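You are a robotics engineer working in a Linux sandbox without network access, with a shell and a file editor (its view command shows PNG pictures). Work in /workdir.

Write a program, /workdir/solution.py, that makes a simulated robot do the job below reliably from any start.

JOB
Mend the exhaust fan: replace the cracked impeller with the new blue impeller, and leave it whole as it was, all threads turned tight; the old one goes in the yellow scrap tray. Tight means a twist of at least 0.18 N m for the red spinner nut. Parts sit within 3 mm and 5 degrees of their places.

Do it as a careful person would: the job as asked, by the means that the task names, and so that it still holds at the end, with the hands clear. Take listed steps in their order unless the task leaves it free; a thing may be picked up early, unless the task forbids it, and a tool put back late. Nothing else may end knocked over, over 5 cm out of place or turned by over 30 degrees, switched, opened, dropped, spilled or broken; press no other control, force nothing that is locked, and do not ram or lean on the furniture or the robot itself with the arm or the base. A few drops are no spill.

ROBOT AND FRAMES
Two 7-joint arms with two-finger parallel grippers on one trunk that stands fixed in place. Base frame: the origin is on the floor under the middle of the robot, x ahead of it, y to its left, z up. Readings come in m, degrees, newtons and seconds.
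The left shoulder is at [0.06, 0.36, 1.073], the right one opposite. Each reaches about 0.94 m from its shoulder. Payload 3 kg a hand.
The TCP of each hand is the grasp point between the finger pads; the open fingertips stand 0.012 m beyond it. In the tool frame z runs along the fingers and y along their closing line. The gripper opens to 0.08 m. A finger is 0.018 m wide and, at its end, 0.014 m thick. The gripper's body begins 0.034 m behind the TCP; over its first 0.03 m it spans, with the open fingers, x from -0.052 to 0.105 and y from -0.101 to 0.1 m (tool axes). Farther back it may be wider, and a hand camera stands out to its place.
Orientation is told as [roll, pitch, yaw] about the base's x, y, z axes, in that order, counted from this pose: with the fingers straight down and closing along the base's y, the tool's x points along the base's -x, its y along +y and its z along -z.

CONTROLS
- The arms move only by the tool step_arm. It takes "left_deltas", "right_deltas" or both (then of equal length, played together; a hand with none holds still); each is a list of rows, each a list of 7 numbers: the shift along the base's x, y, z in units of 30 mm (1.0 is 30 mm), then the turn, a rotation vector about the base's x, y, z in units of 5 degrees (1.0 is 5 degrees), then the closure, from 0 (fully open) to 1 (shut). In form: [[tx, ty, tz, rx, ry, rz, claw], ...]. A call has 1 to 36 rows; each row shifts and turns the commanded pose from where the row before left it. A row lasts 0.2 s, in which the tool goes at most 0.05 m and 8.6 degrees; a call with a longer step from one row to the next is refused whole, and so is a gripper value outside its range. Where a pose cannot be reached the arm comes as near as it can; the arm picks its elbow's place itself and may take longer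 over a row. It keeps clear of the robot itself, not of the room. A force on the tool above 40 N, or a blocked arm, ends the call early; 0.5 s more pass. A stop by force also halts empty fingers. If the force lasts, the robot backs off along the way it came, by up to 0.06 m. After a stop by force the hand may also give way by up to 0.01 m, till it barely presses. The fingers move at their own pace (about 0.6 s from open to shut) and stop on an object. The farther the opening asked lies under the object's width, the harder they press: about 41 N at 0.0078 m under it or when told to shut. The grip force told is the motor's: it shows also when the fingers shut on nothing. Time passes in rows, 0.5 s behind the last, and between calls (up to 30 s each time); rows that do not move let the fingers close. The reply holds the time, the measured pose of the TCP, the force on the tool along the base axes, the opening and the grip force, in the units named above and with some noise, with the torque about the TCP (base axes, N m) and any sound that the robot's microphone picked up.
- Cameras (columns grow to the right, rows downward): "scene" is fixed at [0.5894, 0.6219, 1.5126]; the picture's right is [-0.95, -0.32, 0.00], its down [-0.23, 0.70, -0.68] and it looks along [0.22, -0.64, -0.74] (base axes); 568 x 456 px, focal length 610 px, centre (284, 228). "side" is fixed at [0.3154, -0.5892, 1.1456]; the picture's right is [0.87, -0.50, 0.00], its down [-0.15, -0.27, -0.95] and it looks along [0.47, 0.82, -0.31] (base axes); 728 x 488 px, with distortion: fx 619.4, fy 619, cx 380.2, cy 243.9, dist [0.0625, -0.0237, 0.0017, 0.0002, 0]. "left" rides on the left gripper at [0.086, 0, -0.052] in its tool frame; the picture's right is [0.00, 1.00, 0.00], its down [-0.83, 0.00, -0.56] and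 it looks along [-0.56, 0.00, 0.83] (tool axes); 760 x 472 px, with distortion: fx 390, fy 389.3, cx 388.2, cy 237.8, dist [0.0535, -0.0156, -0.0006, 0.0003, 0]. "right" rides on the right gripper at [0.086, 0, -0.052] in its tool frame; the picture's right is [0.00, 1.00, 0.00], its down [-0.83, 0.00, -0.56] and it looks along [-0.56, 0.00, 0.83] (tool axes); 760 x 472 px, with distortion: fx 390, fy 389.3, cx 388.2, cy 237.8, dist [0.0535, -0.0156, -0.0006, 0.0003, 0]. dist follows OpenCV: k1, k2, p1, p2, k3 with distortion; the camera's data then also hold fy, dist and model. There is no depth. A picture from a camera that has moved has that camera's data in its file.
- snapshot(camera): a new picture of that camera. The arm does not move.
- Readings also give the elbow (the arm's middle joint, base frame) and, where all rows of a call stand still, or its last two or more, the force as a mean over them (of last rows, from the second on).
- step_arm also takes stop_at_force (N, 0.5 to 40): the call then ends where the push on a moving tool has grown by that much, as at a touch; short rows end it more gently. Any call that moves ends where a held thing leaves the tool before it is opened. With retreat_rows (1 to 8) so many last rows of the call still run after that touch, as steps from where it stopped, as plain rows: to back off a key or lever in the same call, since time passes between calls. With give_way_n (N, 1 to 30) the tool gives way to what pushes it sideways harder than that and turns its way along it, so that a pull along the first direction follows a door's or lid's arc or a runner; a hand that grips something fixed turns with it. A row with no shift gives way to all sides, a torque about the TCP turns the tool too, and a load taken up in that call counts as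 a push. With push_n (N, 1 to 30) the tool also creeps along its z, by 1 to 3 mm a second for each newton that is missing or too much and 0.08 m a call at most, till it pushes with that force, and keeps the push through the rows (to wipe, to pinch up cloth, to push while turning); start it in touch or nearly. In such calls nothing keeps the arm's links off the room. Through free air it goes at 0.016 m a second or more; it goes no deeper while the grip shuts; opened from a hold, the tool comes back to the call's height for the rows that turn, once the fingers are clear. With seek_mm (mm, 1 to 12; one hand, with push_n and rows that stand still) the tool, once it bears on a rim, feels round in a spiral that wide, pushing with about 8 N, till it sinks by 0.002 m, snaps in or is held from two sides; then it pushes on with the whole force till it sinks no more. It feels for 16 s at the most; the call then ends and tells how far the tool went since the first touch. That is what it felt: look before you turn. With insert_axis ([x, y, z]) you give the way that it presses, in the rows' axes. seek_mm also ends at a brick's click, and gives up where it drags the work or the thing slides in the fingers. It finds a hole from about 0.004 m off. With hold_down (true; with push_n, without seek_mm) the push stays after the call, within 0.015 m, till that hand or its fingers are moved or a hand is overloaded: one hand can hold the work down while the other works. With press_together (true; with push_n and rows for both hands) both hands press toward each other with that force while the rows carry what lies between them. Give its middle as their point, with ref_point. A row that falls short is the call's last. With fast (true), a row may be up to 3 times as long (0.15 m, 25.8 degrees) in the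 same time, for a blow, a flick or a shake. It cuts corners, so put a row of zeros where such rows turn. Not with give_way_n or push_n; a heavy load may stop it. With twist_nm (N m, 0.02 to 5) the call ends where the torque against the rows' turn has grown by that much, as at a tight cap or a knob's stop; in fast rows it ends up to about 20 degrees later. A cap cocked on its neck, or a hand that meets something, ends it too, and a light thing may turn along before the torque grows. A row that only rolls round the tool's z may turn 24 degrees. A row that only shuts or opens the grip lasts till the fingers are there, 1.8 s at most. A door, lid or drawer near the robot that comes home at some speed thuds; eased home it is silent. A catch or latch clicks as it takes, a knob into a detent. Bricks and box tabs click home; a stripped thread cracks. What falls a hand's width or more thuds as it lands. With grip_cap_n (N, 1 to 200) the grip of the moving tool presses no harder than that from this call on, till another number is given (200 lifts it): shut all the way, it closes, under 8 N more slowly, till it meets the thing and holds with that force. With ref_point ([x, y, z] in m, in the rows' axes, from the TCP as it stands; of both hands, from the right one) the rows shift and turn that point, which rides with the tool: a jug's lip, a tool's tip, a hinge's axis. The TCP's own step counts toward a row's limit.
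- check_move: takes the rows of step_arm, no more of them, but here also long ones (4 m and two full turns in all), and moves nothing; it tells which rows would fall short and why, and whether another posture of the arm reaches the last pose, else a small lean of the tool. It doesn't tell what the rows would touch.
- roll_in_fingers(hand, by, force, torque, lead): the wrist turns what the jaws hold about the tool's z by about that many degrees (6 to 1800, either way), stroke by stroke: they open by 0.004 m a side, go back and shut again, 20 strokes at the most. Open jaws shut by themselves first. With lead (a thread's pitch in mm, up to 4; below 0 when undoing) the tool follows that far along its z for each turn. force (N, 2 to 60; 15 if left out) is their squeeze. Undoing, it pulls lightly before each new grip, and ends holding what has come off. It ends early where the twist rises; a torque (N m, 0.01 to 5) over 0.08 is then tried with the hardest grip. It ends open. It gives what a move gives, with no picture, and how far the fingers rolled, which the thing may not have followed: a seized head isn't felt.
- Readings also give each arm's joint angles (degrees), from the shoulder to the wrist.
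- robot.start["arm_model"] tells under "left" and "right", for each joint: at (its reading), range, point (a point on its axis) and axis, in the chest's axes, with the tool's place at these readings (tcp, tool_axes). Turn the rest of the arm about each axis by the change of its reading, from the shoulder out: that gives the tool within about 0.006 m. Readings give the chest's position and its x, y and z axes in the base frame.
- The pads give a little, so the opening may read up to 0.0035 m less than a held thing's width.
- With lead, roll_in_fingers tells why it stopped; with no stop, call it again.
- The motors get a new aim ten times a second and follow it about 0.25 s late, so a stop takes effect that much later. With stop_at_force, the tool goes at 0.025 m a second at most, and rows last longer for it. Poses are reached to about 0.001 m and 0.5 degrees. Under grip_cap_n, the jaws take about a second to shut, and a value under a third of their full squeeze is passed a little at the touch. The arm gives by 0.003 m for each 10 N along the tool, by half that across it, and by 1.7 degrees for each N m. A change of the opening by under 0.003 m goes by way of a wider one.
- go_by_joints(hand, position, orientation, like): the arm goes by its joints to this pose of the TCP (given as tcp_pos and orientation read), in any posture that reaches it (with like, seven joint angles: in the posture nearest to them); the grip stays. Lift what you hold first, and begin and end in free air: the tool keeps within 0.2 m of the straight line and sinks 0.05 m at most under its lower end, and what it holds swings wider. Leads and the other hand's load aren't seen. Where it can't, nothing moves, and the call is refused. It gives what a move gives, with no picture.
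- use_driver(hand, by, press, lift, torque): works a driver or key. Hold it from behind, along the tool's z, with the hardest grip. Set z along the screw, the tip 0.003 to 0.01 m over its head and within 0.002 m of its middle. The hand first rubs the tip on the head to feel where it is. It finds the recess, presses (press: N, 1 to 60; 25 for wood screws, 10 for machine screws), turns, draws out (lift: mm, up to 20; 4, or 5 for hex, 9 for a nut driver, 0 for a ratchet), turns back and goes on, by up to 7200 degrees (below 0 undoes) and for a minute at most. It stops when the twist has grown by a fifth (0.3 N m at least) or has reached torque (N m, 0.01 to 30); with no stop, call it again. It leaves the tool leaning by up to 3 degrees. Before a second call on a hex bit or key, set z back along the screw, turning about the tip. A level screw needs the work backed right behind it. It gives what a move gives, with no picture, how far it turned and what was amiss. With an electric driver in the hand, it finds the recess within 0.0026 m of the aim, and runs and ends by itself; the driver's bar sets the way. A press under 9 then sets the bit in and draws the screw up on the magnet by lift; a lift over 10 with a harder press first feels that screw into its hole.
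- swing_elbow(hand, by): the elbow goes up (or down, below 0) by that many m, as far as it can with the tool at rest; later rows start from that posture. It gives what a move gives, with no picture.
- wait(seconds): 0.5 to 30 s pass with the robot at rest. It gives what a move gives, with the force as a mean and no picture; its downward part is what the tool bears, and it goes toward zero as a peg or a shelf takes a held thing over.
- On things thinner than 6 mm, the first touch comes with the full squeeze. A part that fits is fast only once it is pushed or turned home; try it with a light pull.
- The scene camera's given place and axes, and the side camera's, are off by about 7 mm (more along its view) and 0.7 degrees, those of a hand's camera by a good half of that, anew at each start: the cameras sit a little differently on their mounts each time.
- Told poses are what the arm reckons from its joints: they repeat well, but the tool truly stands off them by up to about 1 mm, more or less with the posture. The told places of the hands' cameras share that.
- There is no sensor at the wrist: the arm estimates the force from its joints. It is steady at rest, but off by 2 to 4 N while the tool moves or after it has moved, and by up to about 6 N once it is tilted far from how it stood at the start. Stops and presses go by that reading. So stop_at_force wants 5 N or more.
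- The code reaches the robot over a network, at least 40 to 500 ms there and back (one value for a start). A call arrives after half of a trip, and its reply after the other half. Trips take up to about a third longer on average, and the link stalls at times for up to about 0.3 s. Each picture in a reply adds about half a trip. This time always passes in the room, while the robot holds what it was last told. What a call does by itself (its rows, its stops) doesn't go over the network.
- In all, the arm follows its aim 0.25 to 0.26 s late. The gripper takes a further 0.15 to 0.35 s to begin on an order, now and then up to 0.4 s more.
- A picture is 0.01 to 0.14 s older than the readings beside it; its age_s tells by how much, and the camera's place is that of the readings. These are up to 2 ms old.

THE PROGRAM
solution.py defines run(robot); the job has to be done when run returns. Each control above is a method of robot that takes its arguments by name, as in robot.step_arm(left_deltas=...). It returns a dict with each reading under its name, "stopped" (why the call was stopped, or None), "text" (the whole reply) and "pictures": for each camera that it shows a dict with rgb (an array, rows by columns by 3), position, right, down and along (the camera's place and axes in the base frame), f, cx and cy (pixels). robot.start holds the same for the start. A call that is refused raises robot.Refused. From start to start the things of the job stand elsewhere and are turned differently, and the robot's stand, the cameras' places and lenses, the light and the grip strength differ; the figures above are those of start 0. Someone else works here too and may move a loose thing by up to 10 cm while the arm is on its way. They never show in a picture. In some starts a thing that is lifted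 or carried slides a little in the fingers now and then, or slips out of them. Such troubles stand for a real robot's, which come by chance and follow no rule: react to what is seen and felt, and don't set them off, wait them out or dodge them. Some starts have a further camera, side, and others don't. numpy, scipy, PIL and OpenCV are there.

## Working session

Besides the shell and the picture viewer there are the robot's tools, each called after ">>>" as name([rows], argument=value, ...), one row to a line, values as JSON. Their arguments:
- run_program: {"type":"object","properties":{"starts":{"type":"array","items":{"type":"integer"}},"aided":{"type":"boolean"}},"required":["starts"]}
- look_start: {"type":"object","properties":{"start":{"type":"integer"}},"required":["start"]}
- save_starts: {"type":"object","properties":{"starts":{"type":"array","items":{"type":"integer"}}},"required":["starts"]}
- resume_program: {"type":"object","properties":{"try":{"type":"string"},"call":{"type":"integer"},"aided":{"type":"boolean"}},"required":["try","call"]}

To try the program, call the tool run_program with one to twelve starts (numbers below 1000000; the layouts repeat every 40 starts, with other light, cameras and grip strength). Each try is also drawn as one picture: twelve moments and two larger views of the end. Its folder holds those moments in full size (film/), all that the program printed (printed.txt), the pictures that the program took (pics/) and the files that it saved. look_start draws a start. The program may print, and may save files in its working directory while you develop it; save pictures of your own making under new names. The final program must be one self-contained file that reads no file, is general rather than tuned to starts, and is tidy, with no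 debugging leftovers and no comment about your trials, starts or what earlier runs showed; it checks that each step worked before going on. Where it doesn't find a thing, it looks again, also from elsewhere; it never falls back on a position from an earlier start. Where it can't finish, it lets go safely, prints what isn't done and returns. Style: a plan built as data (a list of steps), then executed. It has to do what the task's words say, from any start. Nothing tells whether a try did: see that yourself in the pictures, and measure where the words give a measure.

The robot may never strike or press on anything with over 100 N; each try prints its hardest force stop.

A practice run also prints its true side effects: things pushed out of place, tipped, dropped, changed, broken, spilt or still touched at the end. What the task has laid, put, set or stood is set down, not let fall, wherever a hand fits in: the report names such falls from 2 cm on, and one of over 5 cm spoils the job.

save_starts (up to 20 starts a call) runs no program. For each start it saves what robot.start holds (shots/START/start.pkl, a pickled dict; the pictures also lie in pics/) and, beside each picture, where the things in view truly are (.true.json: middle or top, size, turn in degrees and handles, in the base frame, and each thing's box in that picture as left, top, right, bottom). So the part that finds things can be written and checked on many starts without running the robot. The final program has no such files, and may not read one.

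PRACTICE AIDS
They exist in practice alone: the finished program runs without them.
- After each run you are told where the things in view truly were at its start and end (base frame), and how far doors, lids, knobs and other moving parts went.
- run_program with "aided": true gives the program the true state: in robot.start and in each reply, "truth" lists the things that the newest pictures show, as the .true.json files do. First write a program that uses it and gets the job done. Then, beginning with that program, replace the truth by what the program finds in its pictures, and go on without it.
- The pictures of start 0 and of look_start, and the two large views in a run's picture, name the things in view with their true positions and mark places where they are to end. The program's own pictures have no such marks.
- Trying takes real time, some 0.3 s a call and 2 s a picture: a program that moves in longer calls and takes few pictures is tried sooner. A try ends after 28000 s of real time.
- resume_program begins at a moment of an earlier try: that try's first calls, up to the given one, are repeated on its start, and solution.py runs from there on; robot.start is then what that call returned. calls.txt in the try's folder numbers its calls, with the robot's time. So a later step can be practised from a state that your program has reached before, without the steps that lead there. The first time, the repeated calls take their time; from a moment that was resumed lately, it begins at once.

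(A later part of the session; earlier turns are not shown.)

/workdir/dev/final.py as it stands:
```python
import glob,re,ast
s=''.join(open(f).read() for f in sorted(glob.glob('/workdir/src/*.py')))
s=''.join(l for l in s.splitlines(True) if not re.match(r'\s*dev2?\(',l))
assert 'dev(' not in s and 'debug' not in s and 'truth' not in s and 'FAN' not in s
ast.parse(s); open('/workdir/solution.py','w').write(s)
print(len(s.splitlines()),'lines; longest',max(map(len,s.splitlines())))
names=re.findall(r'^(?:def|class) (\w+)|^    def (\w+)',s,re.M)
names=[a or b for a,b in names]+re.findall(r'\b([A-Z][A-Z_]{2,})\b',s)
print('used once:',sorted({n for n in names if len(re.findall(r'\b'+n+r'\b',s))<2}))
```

```bash
cd /workdir; for s in 168 208 85 93 104 105 63; do echo $s; grep -h -A8 "== fit the new" runs/029_start$s/log.txt | grep -E "carry new|set down|seek|\*\*|!!" | cut -c1-150; grep -h "\*\*" runs/029_start$s/log.txt | cut -c1-250; done; grep -v "^  \." runs/029_start77/log.txt | cut -c1-260
```

```text
168
carry new impeller left -52 [-147.,-180.] 0.0345
set down new impeller [0.0001,-0.0001,0.]
carry new impeller right 0 [-46.,19.] 0.0320
seek [0.0014,0.0005,0.0003] ['the right : [0.0007, 0.0005, 0.0]', ' 3 (right hand): it sank and bears again, or is held from two sides']
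208
carry new impeller left -48 [-147.,-182.] 0.0347
set down new impeller [-0.0004,0.0002,-0.0002]
carry new impeller right 0 [-35.,19.] 0.0320
seek [0.0002,-0.0003,0.] ['the right : [-0.0003, -0.0009, 0.0]', ' 3 (right hand): it sank and bears again, or is held from two sides']
85
carry new impeller left -4 [-56.,-27.] 0.0326
seek [-0.,-0.0001,0.0002] ['the left : [-0.001, 0.0005, 0.0]', ' 3 (left hand): it sank and bears again, or is held from two sides']
93
carry new impeller left 0 [53.,-29.] 0.0320
seek [0.0002,-0.0003,-0.0001] ['the left : [-0.0008, 0.0001, 0.0]', ' 3 (left hand): it sank and bears again, or is held from two sides']
104
carry new impeller left 8 [23.,19.] 0.0331
seek [-0.0003,0.0003,-0.0002] ['the left : [-0.0008, 0.0005, -0.0001]', ' 3 (left hand): it sank and bears again, or is held from two sides']
105
carry new impeller left -12 [-137.,-219.] 0.0336
seek [-0.0004,0.0009,-0.0006] ['the left : [-0.001, 0.0006, -0.0393]', ' 3 (left hand): it sank and bears again, or is held from two sides']
63
carry new impeller left 12 [-49.,-39.] 0.0336
seek [-0.,-0.0005,0.0009] ['the left : [-0.0007, 0.0001, 0.0]', ' 3 (left hand): it sank and bears again, or is held from two sides']
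== find the fan 0.0000
== line the hand cameras up on the grille 0.0000
calib right [0.001,-0.0005,-0.0001] -0.0260
calib left [0.0001,-0.0002,-0.0001] -0.1526
== find a free place for the grille 51.0000
parking [0.0426,0.6558,0.0469] 0.0285 bench [-0.0609,0.2703,0.0469]
== take the grille off 59.8000
carry grille left 0 [-0.,-0.,0.] 0.0455
seat [0.0001,0.0003,-0.0001] -0.1908 0.1534
set down grille [-0.0003,0.0001,0.0054]
== unscrew the spinner nut 99.5000
carry spinner nut left 0 [16.] 0.0150
axis [0.0002,-0.0003,-0.0001]
strokes 10
== set the nut aside 193.7000
set down spinner nut [0.0005,-0.0004,-0.0006]
found spinner nut [0.6336,0.0621,0.8069] 0.0000 0.0000 true [0.634,0.062,0.806] 102 0
== put the cracked impeller in the scrap tray 206.4000
found scrap tray [0.6951,-0.1662,0.7439] 0.0000 0.0000 true [0.695,-0.165,0.74] -90 0
carry cracked impeller right 0 [-9.,57.] 0.0320
tray again [0.6951,-0.1662,0.7439] true [0.695,-0.165,0.74] -90 0
set down cracked impeller [0.0009,0.0002,0.0049]
tray after [0.6951,-0.1662,0.7439] true [0.695,-0.165,0.74] -90 0
== fit the new impeller 240.7000
found new impeller [0.6582,0.1656,0.7399] 0.0000 0.0000 true [0.6578,0.166,0.74] 112 0
carry new impeller left -4 [-58.,-29.] 0.0326
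again [0.6582,0.1656,0.7399] true [0.6578,0.166,0.74] 112 0
!! the new impeller slipped out of the fingers [0.6671,0.1104,0.8766] [0.45,-0.3615,1.0717] [' 8 (left hand): the held thing left the tool']
    true [0.727,0.668,0.88] -90 0 true [0.634,0.062,0.806] 102 0 true [0.6949,-0.1674,0.744] -17 0 true [0.6511,0.1841,0.74] 120 0 true [0.695,-0.165,0.74] -90 0
== fit the new impeller 273.5000
found new impeller [0.6517,0.1842,0.7399] 0.0000 0.0000 true [0.6511,0.1841,0.74] 120 0
carry new impeller left 0 [53.,-29.] 0.0320
again [0.6514,0.1842,0.7399] true [0.6511,0.1841,0.74] 120 0
seek [-0.0012,0.0004,-0.0007] ['the left : [-0.0009, -0.0002, 0.0]', ' 3 (left hand): it sank and bears again, or is held from two sides']
fitted [0.6851,0.0094,0.7739] true [0.6852,0.0107,0.774] 37 0
== screw the nut on and tighten it 317.0000
found spinner nut [0.6335,0.0624,0.8069] 0.0000 0.0000 true [0.634,0.062,0.806] 102 0
carry spinner nut left 0 [-64.] 0.0135
again [0.634,0.0621,0.8069] true [0.634,0.062,0.806] 102 0
seek [-0.0005,-0.0002,0.0007] ['the left : [-0.0001, 0.0, 0.0]', ' 3 (left hand): it sank and bears again, or is held from two sides']
first [-0.0002,0.,0.0002] None
turned 2187.1073 2350
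== put the grille on 442.2000
found grille [0.7268,0.6676,0.8793] 0.1092 0.1643 true [0.727,0.668,0.88] -90 0
carry grille left 0 [0.,-0.,0.] 0.0455
again [0.7269,0.6678,0.8796] true [0.727,0.668,0.88] -90 0
!! the fingers did not close on the grille (gap 0.000 m) [0.7268,0.668,0.9256] [0.4503,-0.3602,1.0719] []
    true [0.777,0.661,0.88] -89 0 true [0.685,0.01,0.806] 86 0 true [0.6949,-0.1674,0.744] -17 0 true [0.6852,0.0107,0.774] 37 0 true [0.695,-0.165,0.74] -90 0
== put the grille on 467.9000
found grille [0.7777,0.661,0.8797] 0.6389 0.2004 true [0.777,0.661,0.88] -89 0
carry grille left 0 [1.,-0.,0.] 0.0455
again [0.7774,0.6613,0.8795] true [0.777,0.661,0.88] -89 0
held [-0.,0.0003,-0.0182] -0.3467 0.3554
pressed [0.0001,-0.0003,0.0002] ['heard: snap']
found grille [0.6849,0.0099,0.8] -0.0748 0.0210 true [0.685,0.01,0.8] -90 0
== clear the hands 506.2000
```

View /workdir/runs/029_start77/film.png

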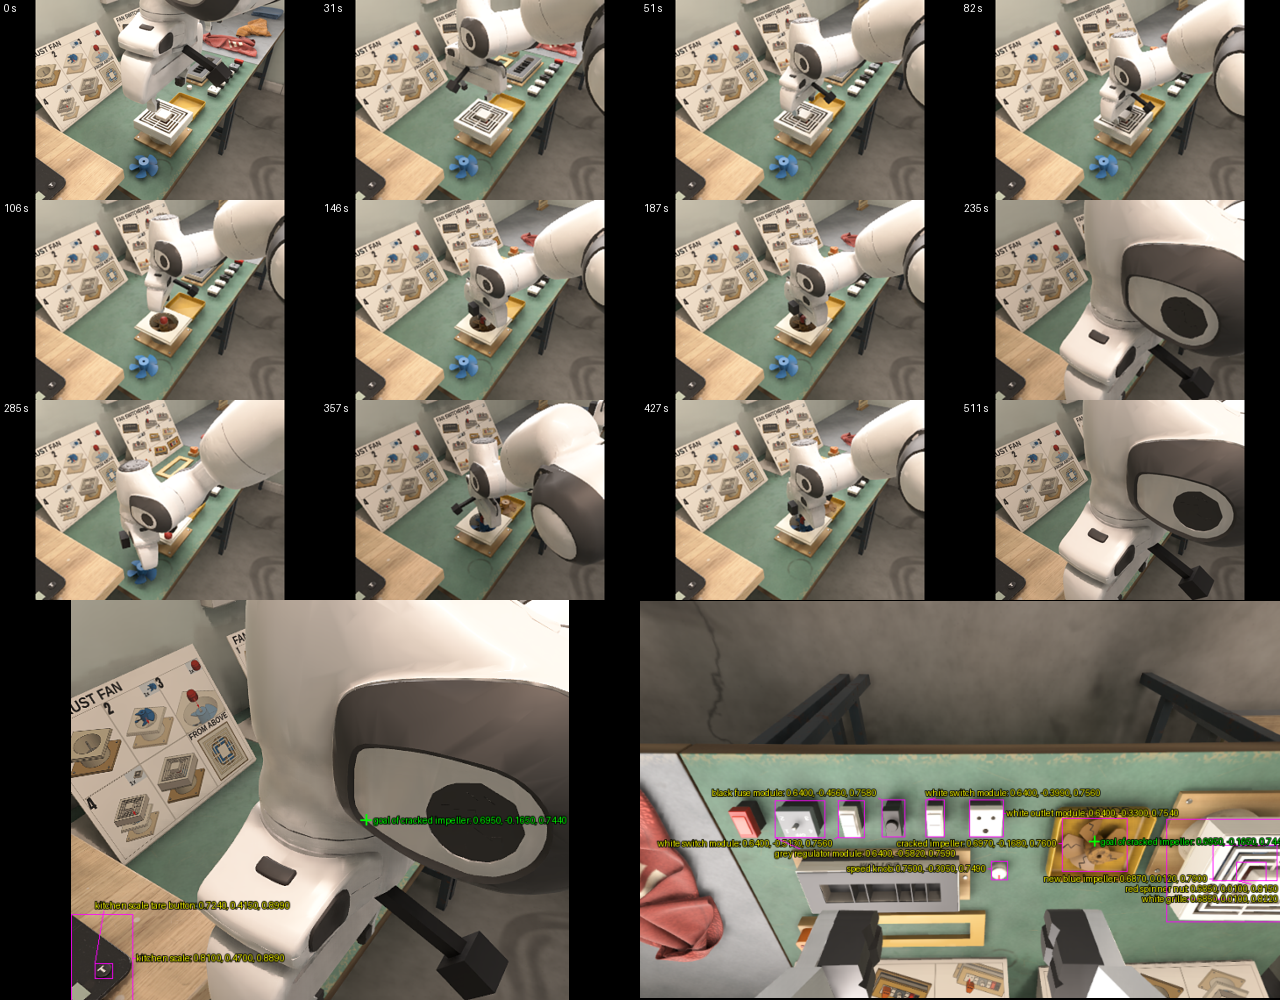

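```bash
cd /workdir && python dev/final.py && sed -n 50,430p solution.py
```

```text
1278 lines; longest 119
used once: ['BORDER_REPLICATE', 'CHAIN_APPROX_NONE', 'DIST_C', 'INTER_AREA', 'INTER_LINEAR', 'MORPH_CLOSE', 'RETR_EXTERNAL', 'run']


# ---------------------------------------------------------------------------- pictures

class View:
    """A picture and its camera; `mount` corrects the told camera pose (shift, turn; camera axes)."""

    def __init__(self, picture, mount=np.zeros(6)):
        self.picture = picture
        self.rgb = picture["rgb"]
        u, _, vt = np.linalg.svd(np.array([picture[k] for k in ("right", "down", "along")], float))
        self.eye = np.asarray(picture["position"], float) + mount[:3] @ (u @ vt)
        self.axes = Rotation.from_rotvec(mount[3:]).as_matrix() @ u @ vt
        self.lens = np.array([[picture["f"], 0, picture["cx"]],
                              [0, picture.get("fy", picture["f"]), picture["cy"]], [0, 0, 1]], float)
        self.dist = np.array(picture.get("dist", np.zeros(5)), float)

    def pixels(self, points):
        """Where points of the room fall in the picture; far outside it for those not ahead."""
        q = (np.asarray(points, float) - self.eye) @ self.axes.T
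        depth = np.maximum(q[..., 2], 1e-6)
        x, y = np.clip(q[..., 0] / depth, -1.5, 1.5), np.clip(q[..., 1] / depth, -1.5, 1.5)
        k1, k2, p1, p2, k3 = self.dist
        r2 = x * x + y * y
        swell = 1 + r2 * (k1 + r2 * (k2 + r2 * k3))
        bent = np.stack([x * swell + 2 * p1 * x * y + p2 * (r2 + 2 * x * x),
                         y * swell + p1 * (r2 + 2 * y * y) + 2 * p2 * x * y], -1)
        return bent * np.diag(self.lens)[:2] + self.lens[:2, 2]

    def inside(self, pixels, margin=2):
        rows, columns = self.rgb.shape[:2]
        return np.all((pixels >= margin) & (pixels <= np.array([columns, rows]) - 1 - margin), axis=-1)

    def rays(self, pixels):
        flat = cv2.undistortPoints(np.array(pixels, float).reshape(-1, 1, 2), self.lens, self.dist)[:, 0]
        return np.c_[flat, np.ones(len(flat))] @ self.axes

    def along_ray(self, point, z):
        """The place at height `z` that shows where `point` does."""
        return self.eye + (point - self.eye) * (z - self.eye[2]) / (point[2] - self.eye[2])

    def plan(self, centre, half, cell, axes=np.eye(3)):
        """A plane through `centre` seen square on: colours, what is in view, the cells' places."""
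        steps = np.arange(-round(half / cell), round(half / cell) + 1) * cell
        places = np.stack(np.meshgrid(steps, steps, indexing="ij"), -1) @ axes[:, :2].T + centre
        pixels = self.pixels(places).astype(np.float32)
        colours = cv2.remap(self.rgb, pixels[..., 0], pixels[..., 1], cv2.INTER_LINEAR,
                            borderMode=cv2.BORDER_REPLICATE)
        return colours.astype(np.float32), self.inside(pixels), places


def blur(image, sigma):
    return cv2.GaussianBlur(image.astype(np.float32), (0, 0), sigma)


Pose = namedtuple("Pose", "pos axes")


def yaw_of(pose):
    return float(np.degrees(np.arctan2(pose.axes[1, 0], pose.axes[0, 0])))


def tilt_of(pose):
    return float(np.degrees(np.arccos(min(1.0, pose.axes[2, 2]))))


def placed(pose, points):
    return points @ pose.axes.T + pose.pos


def nudged(pose, change):
    return Pose(pose.pos + change[:3], Rotation.from_rotvec(change[3:]).as_matrix() @ pose.axes)


def stripes(image, cell):
    """The detail of an image at the louvres' scale, with its contrast evened out."""
    band = blur(image, 0.001 / cell) - blur(image, 0.004 / cell)
    return band / np.sqrt(blur(band ** 2, 0.008 / cell) + 0.002 * image.max() ** 2 + 1e-9)


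@lru_cache(maxsize=None)
def louvre_pattern(yaw, cell):
    """The stripes of the grille's face seen from above, as a matched filter."""
    fine, cells = 4, 2 * round(GRILLE_HALF / cell) + 1
    steps = (np.arange(cells * fine) - (cells * fine - 1) / 2) * cell / fine
    ring = np.abs(np.stack(np.meshgrid(steps, steps, indexing="ij"), -1) @ turn_z(yaw)[:2, :2]).max(-1)
    solid = ring < GRILLE_BARS[0][1]
    for inner, outer in GRILLE_BARS:
        solid |= (ring > inner) & (ring < outer)
    pattern = stripes(cv2.resize(solid.astype(np.float32), (cells, cells), interpolation=cv2.INTER_AREA), cell)
    return pattern / np.sum(pattern ** 2)


def spot_grille(view, near, half, rise, cell=0.0015):
    """The best match of the louvres within `half` of a place and `rise` of its height: score and pose."""
    best = (0.0, None)
    step = max(0.003, 0.03 * (view.eye[2] - near[2]))
    for lift in np.arange(-round(rise / step), round(rise / step) + 1) * step:
        colours, seen, places = view.plan(near + lift * UP, half + GRILLE_HALF, cell)
        image = stripes(colours.mean(-1), cell) * seen
        for yaw in range(-45, 45, 5):
            match = cv2.filter2D(image, -1, louvre_pattern(yaw, cell), borderType=cv2.BORDER_CONSTANT)
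            peak = np.unravel_index(match.argmax(), match.shape)
            if match[peak] > best[0]:
                best = (float(match[peak]), Pose(places[peak], turn_z(yaw)))
    return best


def louvre_edges():
    """Points on the edges of the grille's face, each with the direction from solid to open."""
    points, normals = [], []
    for side in (turn_z(a) for a in (0, 90, 180, 270)):
        for bar in GRILLE_BARS:
            for radius, sign in zip(bar, (-1, 1)):
                for along in np.arange(0.007, radius - 0.004, 0.004):
                    points += [side @ [radius, along, 0], side @ [radius, -along, 0]]
                    normals += [side[:, 0] * sign] * 2
    return np.array(points), np.array(normals)


def fit_grille(view, pose):
    """Fits the face's edges to the picture, starting at `pose`: the share of them found, and the pose."""
    grey = blur(view.rgb.mean(-1), 0.7)
    points, normals = louvre_edges()
    share = 0.0
    for span in (0.004, 0.003, 0.002, 0.0012, 0.0012):
        offsets = np.linspace(-span, span, 33)
        lines = view.pixels(placed(pose, points[:, None] + normals[:, None] * offsets[:, None]))
        shown = view.inside(lines).all(1)
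        drop = -np.gradient(map_coordinates(grey, [lines[..., 1], lines[..., 0]], order=1), offsets, axis=1)
        strongest = drop.max(1, keepdims=True)
        weights = np.maximum(drop - 0.75 * strongest, 0) + 1e-9
        where = weights @ offsets / weights.sum(1)
        found = shown & (strongest[:, 0] > 8000) & (np.abs(where) < 0.85 * span)
        if found.sum() < 60:
            return 0.0, pose
        marks = view.pixels(placed(pose, points + normals * where[:, None]))[found]
        rays, inner, across = view.rays(marks), points[found], normals[found]

        def misses(change):
            trial = nudged(pose, change)
            eye, ways = (view.eye - trial.pos) @ trial.axes, rays @ trial.axes
            return 1000 * np.sum((eye - ways * eye[2] / ways[:, 2:] - inner) * across, 1)

        fit = least_squares(misses, np.zeros(6), loss="cauchy", f_scale=span * 200, x_scale=[1] * 3 + [15] * 3)
        pose = nudged(pose, fit.x)
        share = float(np.sum(np.abs(fit.fun) < 0.6) / shown.sum())
    return share, pose


def measure_grille(view, near, half, rise):
    """The pose of the grille's face near a place, or None."""
    _, guess = spot_grille(view, near, half, rise)
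    if guess is None:
        return None
    share, pose = fit_grille(view, guess)
    return pose if share > 0.45 else None


def measure_held_grille(view, expected):
    """The pose of the face of a grille in the fingers, which may have slid down in them, or None."""
    fits = [fit_grille(view, Pose(expected.pos - slid * UP, expected.axes)) for slid in (0, 0.003, 0.006, 0.009)]
    share, pose = max(fits, key=lambda fit: fit[0])
    return pose if share > 0.4 else None


def calibrate(sightings, felt_height=None):
    """From views of the resting grille with its fitted poses: the camera's mount and the grille's pose."""
    corners = np.array([[x, y, 0] for x in (-0.05, 0.05) for y in (-0.05, 0.05)])
    first = sightings[0][1]
    seen = [view.pixels(placed(Pose(pose.pos, pose.axes @ turn_z(90 * round((yaw_of(first) - yaw_of(pose)) / 90))),
                               corners)) for view, pose in sightings]

    def misses(x):
        face = placed(Pose(x[6:9], turn_z(x[9])), corners)
        errors = [View(view.picture, x[:6]).pixels(face) - marks for (view, _), marks in zip(sightings, seen)]
        off_felt = 0 if felt_height is None else x[8] - felt_height
        return np.r_[np.ravel(errors), x[:3] / 0.006, x[3:6] / 0.01, off_felt / 0.0001]

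    guess = np.r_[np.zeros(6), first.pos, yaw_of(first)]
    fit = least_squares(misses, guess, x_scale=[1] * 3 + [5] * 3 + [1] * 3 + [500])
    if np.abs(fit.fun[:-7]).max() > 5:
        raise Trouble("the views of the grille do not agree")
    return fit.x[:6], Pose(fit.x[6:9], turn_z(wrap(fit.x[9], 90)))


def hue_mask(colours, low, high, saturation, value=30):
    """Where the hue lies between two angles and the colour is strong enough."""
    hue, strength, bright = cv2.split(cv2.cvtColor(colours.astype(np.float32), cv2.COLOR_RGB2HSV))
    return ((hue - low) % 360 < high - low) & (strength > saturation) & (bright > value)


def is_red(colours):
    return hue_mask(colours, -20, 14, 0.45)


def is_blue(colours):
    return hue_mask(colours, 192, 240, 0.3)


def is_brown(colours):
    return hue_mask(colours, 14, 45, 0.35, 20)


def yellowness(colours):
    return (colours[..., :2].min(-1) - colours[..., 2]) / (colours.max(-1) + 10)


def is_wood(colours):
    """Where the colour is warm and pale, or white with glare."""
    red, green, blue = np.moveaxis(colours, -1, 0)
    return (red > 60) & (red > 0.92 * green) & (green > 0.92 * blue) & (yellowness(colours) < 0.4)


def square(size):
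    return np.ones((size, size), np.uint8)


def largest_patch(mask):
    labels = cv2.connectedComponents(mask)[1]
    return mask & (labels == np.bincount(labels.ravel(), mask.ravel()).argmax())


def find_nut(view, near, half):
    """The middle of the red nut within `half` of a place, by its outline's direction and width, or None."""
    red = is_red(blur(view.rgb, 0.8)).astype(np.uint8)
    red = cv2.morphologyEx(red, cv2.MORPH_OPEN, square(5))
    found = []
    for contour in cv2.findContours(red, cv2.RETR_EXTERNAL, cv2.CHAIN_APPROX_NONE)[0]:
        hull = cv2.convexHull(contour)
        if cv2.contourArea(hull) < 200 or cv2.contourArea(contour) < 0.7 * cv2.contourArea(hull):
            continue
        if not view.inside(hull[:, 0]).all():
            continue
        rays = view.rays(hull[:, 0])
        rays /= np.linalg.norm(rays, axis=1, keepdims=True)
        way = rays.mean(0) / np.linalg.norm(rays.mean(0))
        across = np.cross(way, view.axes[1]) if way[2] < -0.99 else np.cross(way, UP)
        across /= np.linalg.norm(across)
        along = np.cross(way, across)
        outline = (rays @ np.c_[across, along]).astype(np.float32)
        moments = cv2.moments(outline * 1000)
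        way = way + (across * moments["m10"] + along * moments["m01"]) / moments["m00"] / 1000
        width, length = np.ptp(outline, axis=0)
        middle = view.eye + way * NUT_WIDTH / width
        if 0.7 < length / width < 1.25 and apart(middle, near) < half and abs(middle[2] - near[2]) < 0.1:
            found.append(middle)
    return min(found, key=lambda middle: np.linalg.norm(middle - near), default=None)


@lru_cache(maxsize=None)
def ring_filters(inner, outer, cell):
    """A ring's mean as a filter, and the two filters that count the edges running along it."""
    steps = np.arange(-np.ceil(outer / cell) - 1, np.ceil(outer / cell) + 2) * cell
    x, y = np.meshgrid(steps, steps, indexing="ij")
    radius, angle = np.hypot(x, y), np.arctan2(y, x)
    ring = np.clip(np.minimum(radius - inner, outer - radius) / cell + 0.5, 0, 1)
    ring /= ring.sum()
    return [f.astype(np.float32) for f in (ring, ring * np.cos(2 * angle), ring * np.sin(2 * angle))]


def hub_scores(colours, cell):
    """For each cell of a plan: how much it looks like the middle of a hub's top, rim and bore."""
    slack = max(0.0004, 0.57 * cell)
    shade = np.log(blur(colours, slack / cell) + 12)
    dx, dy = np.gradient(shade, cell * 1000, axis=(0, 1))
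    weight = 1 / (np.sum(dx * dx + dy * dy, -1) + 0.003)
    lengthwise, slanted = np.sum(dx * dx - dy * dy, -1) * weight, np.sum(2 * dx * dy, -1) * weight

    def circle(radius):
        _, cosine, sine = ring_filters(radius - slack, radius + slack, cell)
        return cv2.filter2D(lengthwise, -1, cosine) + cv2.filter2D(slanted, -1, sine)

    def mean(inner, outer):
        return cv2.filter2D(shade.mean(-1), -1, ring_filters(inner, outer, cell)[0])

    dark = np.clip((mean(0.005, 0.009) - mean(-1, BORE_RADIUS)) / 0.3, 0, 1)
    return 0.6 * circle(HUB_WIDTH / 2) + 0.2 * circle(BORE_RADIUS) + 0.2 * dark


def find_hub(view, near, half, heights, is_coloured):
    """The middle of an impeller's hub top within `half` of a place, at about one of the heights, or None."""
    def best_on(centre, half, cell):
        colours, seen, places = view.plan(centre, half + HUB_WIDTH, cell)
        share = cv2.filter2D(is_coloured(colours).astype(np.float32), -1, ring_filters(0.006, 0.03, cell)[0])
        scores = hub_scores(colours, cell) * seen * (share > 0.25)
        scores *= np.linalg.norm((places - centre)[..., :2], axis=-1) <= half
        return scores.max(), tuple(places[np.unravel_index(scores.argmax(), scores.shape)])

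    _, rough = max(best_on(at_height(near, z), half, 0.0007) for z in heights)
    score, top = max(best_on(view.along_ray(np.array(rough), rough[2] + lift), 0.004, 0.0004)
                     for lift in np.arange(-0.008, 0.0081, 0.002))
    return np.array(top) if score > 0.58 else None


def find_leaning_hub(views, near, is_coloured):
    """The pose of a hub's top that may lie aslant, within 0.05 m of a point that several views show, or None."""
    def best_on(centre, tipping, half, cell):
        axes = Rotation.from_rotvec([*tipping, 0], degrees=True).as_matrix()
        scores = []
        for view in views:
            colours, seen, places = view.plan(centre, half + 0.018, cell, axes)
            share = cv2.filter2D(is_coloured(colours).astype(np.float32), -1, ring_filters(0.005, 0.014, cell)[0])
            facing = axes[:, 2] @ (view.eye - centre) > 0.35 * np.linalg.norm(view.eye - centre)
            scores.append(hub_scores(colours, cell) * seen * (share > 0.4) * facing)
        total = np.sort(scores, axis=0)[-3:].mean(0) * (np.linalg.norm(places - centre, axis=-1) <= half)
        return total.max(), tuple(places[np.unravel_index(total.argmax(), total.shape)]), tuple(tipping), axes

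    def refined(found):
        for depth, angle, cell in ((0.002, 8, 0.001), (0.001, 4, 0.0007), (0.001, 3, 0.0005)):
            _, top, tipping, axes = found
            found = max((best_on(top + lift * axes[:, 2], np.add(tipping, more), 0.003, cell)
                         for lift in (-depth, 0, depth) for more in product((-angle, 0, angle), repeat=2)),
                        key=lambda found: found[0])
        return found

    tippings = [tipping for tipping in product(range(-54, 55, 18), repeat=2) if np.hypot(*tipping) < 60]
    rough = [max((best_on(near + lift * UP, tipping, 0.05, 0.0015) for lift in np.arange(-0.048, 0.049, 0.004)),
                 key=lambda found: found[0]) for tipping in tippings]
    score, top, _, axes = max(map(refined, sorted(rough, key=lambda found: -found[0])[:4]), key=lambda found: found[0])
    return Pose(np.array(top), axes) if score > 0.47 else None


def find_tray(view, near, half):
    """The pose of the yellow tray's rim on the level of `near`, or None."""
    cell = 0.002
    colours, seen, places = view.plan(near, half + 2 * TRAY_HALF, cell)
    yellow = np.clip(yellowness(colours) / 0.15 - 1.9, 0, 1) * seen
    steps = np.arange(-52, 53) * cell
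    best = (0.4, None)
    for yaw in range(-45, 45, 5):
        ring = np.abs(np.stack(np.meshgrid(steps, steps, indexing="ij"), -1) @ turn_z(yaw)[:2, :2]).max(-1)
        inner, outer = (ring > TRAY_HALF - 0.01) & (ring <= TRAY_HALF), (ring > TRAY_HALF) & (ring < TRAY_HALF + 0.008)
        match = cv2.filter2D(yellow, -1, inner / inner.sum() - outer / outer.sum(), borderType=cv2.BORDER_CONSTANT)
        peak = np.unravel_index(match.argmax(), match.shape)
        if match[peak] > best[0]:
            best = (float(match[peak]), Pose(places[peak], turn_z(yaw)))
    return best[1]


def find_bench(views, near, rise):
    """The level wooden top that a row of views shows around a place, or None.

    Gives the cells' places, each cell's distance from the nearest thing or edge, and the near right corner."""
    cell = 0.0015

    def compare(z):
        plans = [view.plan(at_height(near, z), 0.36, cell) for view in views]
        woods = [is_wood(blur(colours, 2)) & seen for colours, seen, _ in plans]
        greys = [colours.mean(-1) for colours, _, _ in plans]
        grains = [np.clip(blur(grey, 0.8) - blur(grey, 3), -3, 3) for grey in greys]
        score, grained, coloured = 0.0, np.zeros_like(woods[0]), np.zeros_like(woods[0])
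        for i in range(1, len(views)):
            wood = woods[i - 1] & woods[i]
            inner = cv2.erode(wood.astype(np.uint8), square(7))
            first, second = grains[i - 1] * inner, grains[i] * inner
            alike = blur(first * second, 7) / np.sqrt(blur(first ** 2, 7) * blur(second ** 2, 7) + 1e-4) * wood
            score += np.mean(alike ** 3)
            if alike.max() > 0.3:
                for grey in greys[i - 1:i + 1]:
                    wood &= grey > 0.62 * np.median(grey[alike > 0.3])
                grained, coloured = grained | (wood & (alike > 0.3)), coloured | wood
        return score, grained.astype(np.uint8), coloured.astype(np.uint8), plans[0][2]

    z = max(near[2] + np.arange(-rise, rise, 0.008), key=lambda z: compare(z)[0])
    _, grained, coloured, places = max((compare(z + lift) for lift in (-0.003, 0, 0.003)), key=lambda found: found[0])
    grained = largest_patch(cv2.morphologyEx(cv2.medianBlur(grained, 15), cv2.MORPH_OPEN, square(15)))
    if grained.sum() * cell ** 2 < 0.02:
        return None
    front = int(np.percentile(grained.argmax(0)[grained.any(0)], 25))
    coloured = cv2.medianBlur(coloured, 15)
    coloured[:front] = 0
    bare = coloured & cv2.morphologyEx(grained, cv2.MORPH_CLOSE, square(61))
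    strip = largest_patch(cv2.morphologyEx(coloured, cv2.MORPH_OPEN, square(9)))[front + 5:front + 65]
    room = cv2.distanceTransform(np.pad(bare, 1), cv2.DIST_C, 3)[1:-1, 1:-1] * cell
    return places, room, places[front, int(np.median(strip.argmax(1)))]


# ---------------------------------------------------------------------------- the arms

FINGERS_DOWN = np.diag([-1.0, 1.0, -1.0])
```

```bash
cd /workdir && cp solution.py dev/final_v30.py && python -c "
import numpy as np
r=np.random.default_rng(7); L=r.permutation(40); S=[int(l+40*r.integers(300,24000)) for l in L]
for i in range(0,40,10): print(S[i:i+10],[s%40 for s in S[i:i+10]])"
```

```text
[931804, 453960, 778428, 881460, 792670, 608490, 430452, 499392, 264419, 483009] [4, 0, 28, 20, 30, 10, 12, 32, 19, 9]
[371654, 246662, 953627, 23198, 104123, 194384, 930639, 668066, 847973, 202177] [14, 22, 27, 38, 3, 24, 39, 26, 13, 17]
[695498, 362356, 475595, 15557, 597408, 798887, 641161, 158433, 518055, 265709] [18, 36, 35, 37, 8, 7, 1, 33, 15, 29]
[926726, 846536, 188543, 495305, 902885, 815082, 683111, 618474, 51941, 715171] [6, 16, 23, 25, 5, 2, 31, 34, 21, 11]
```

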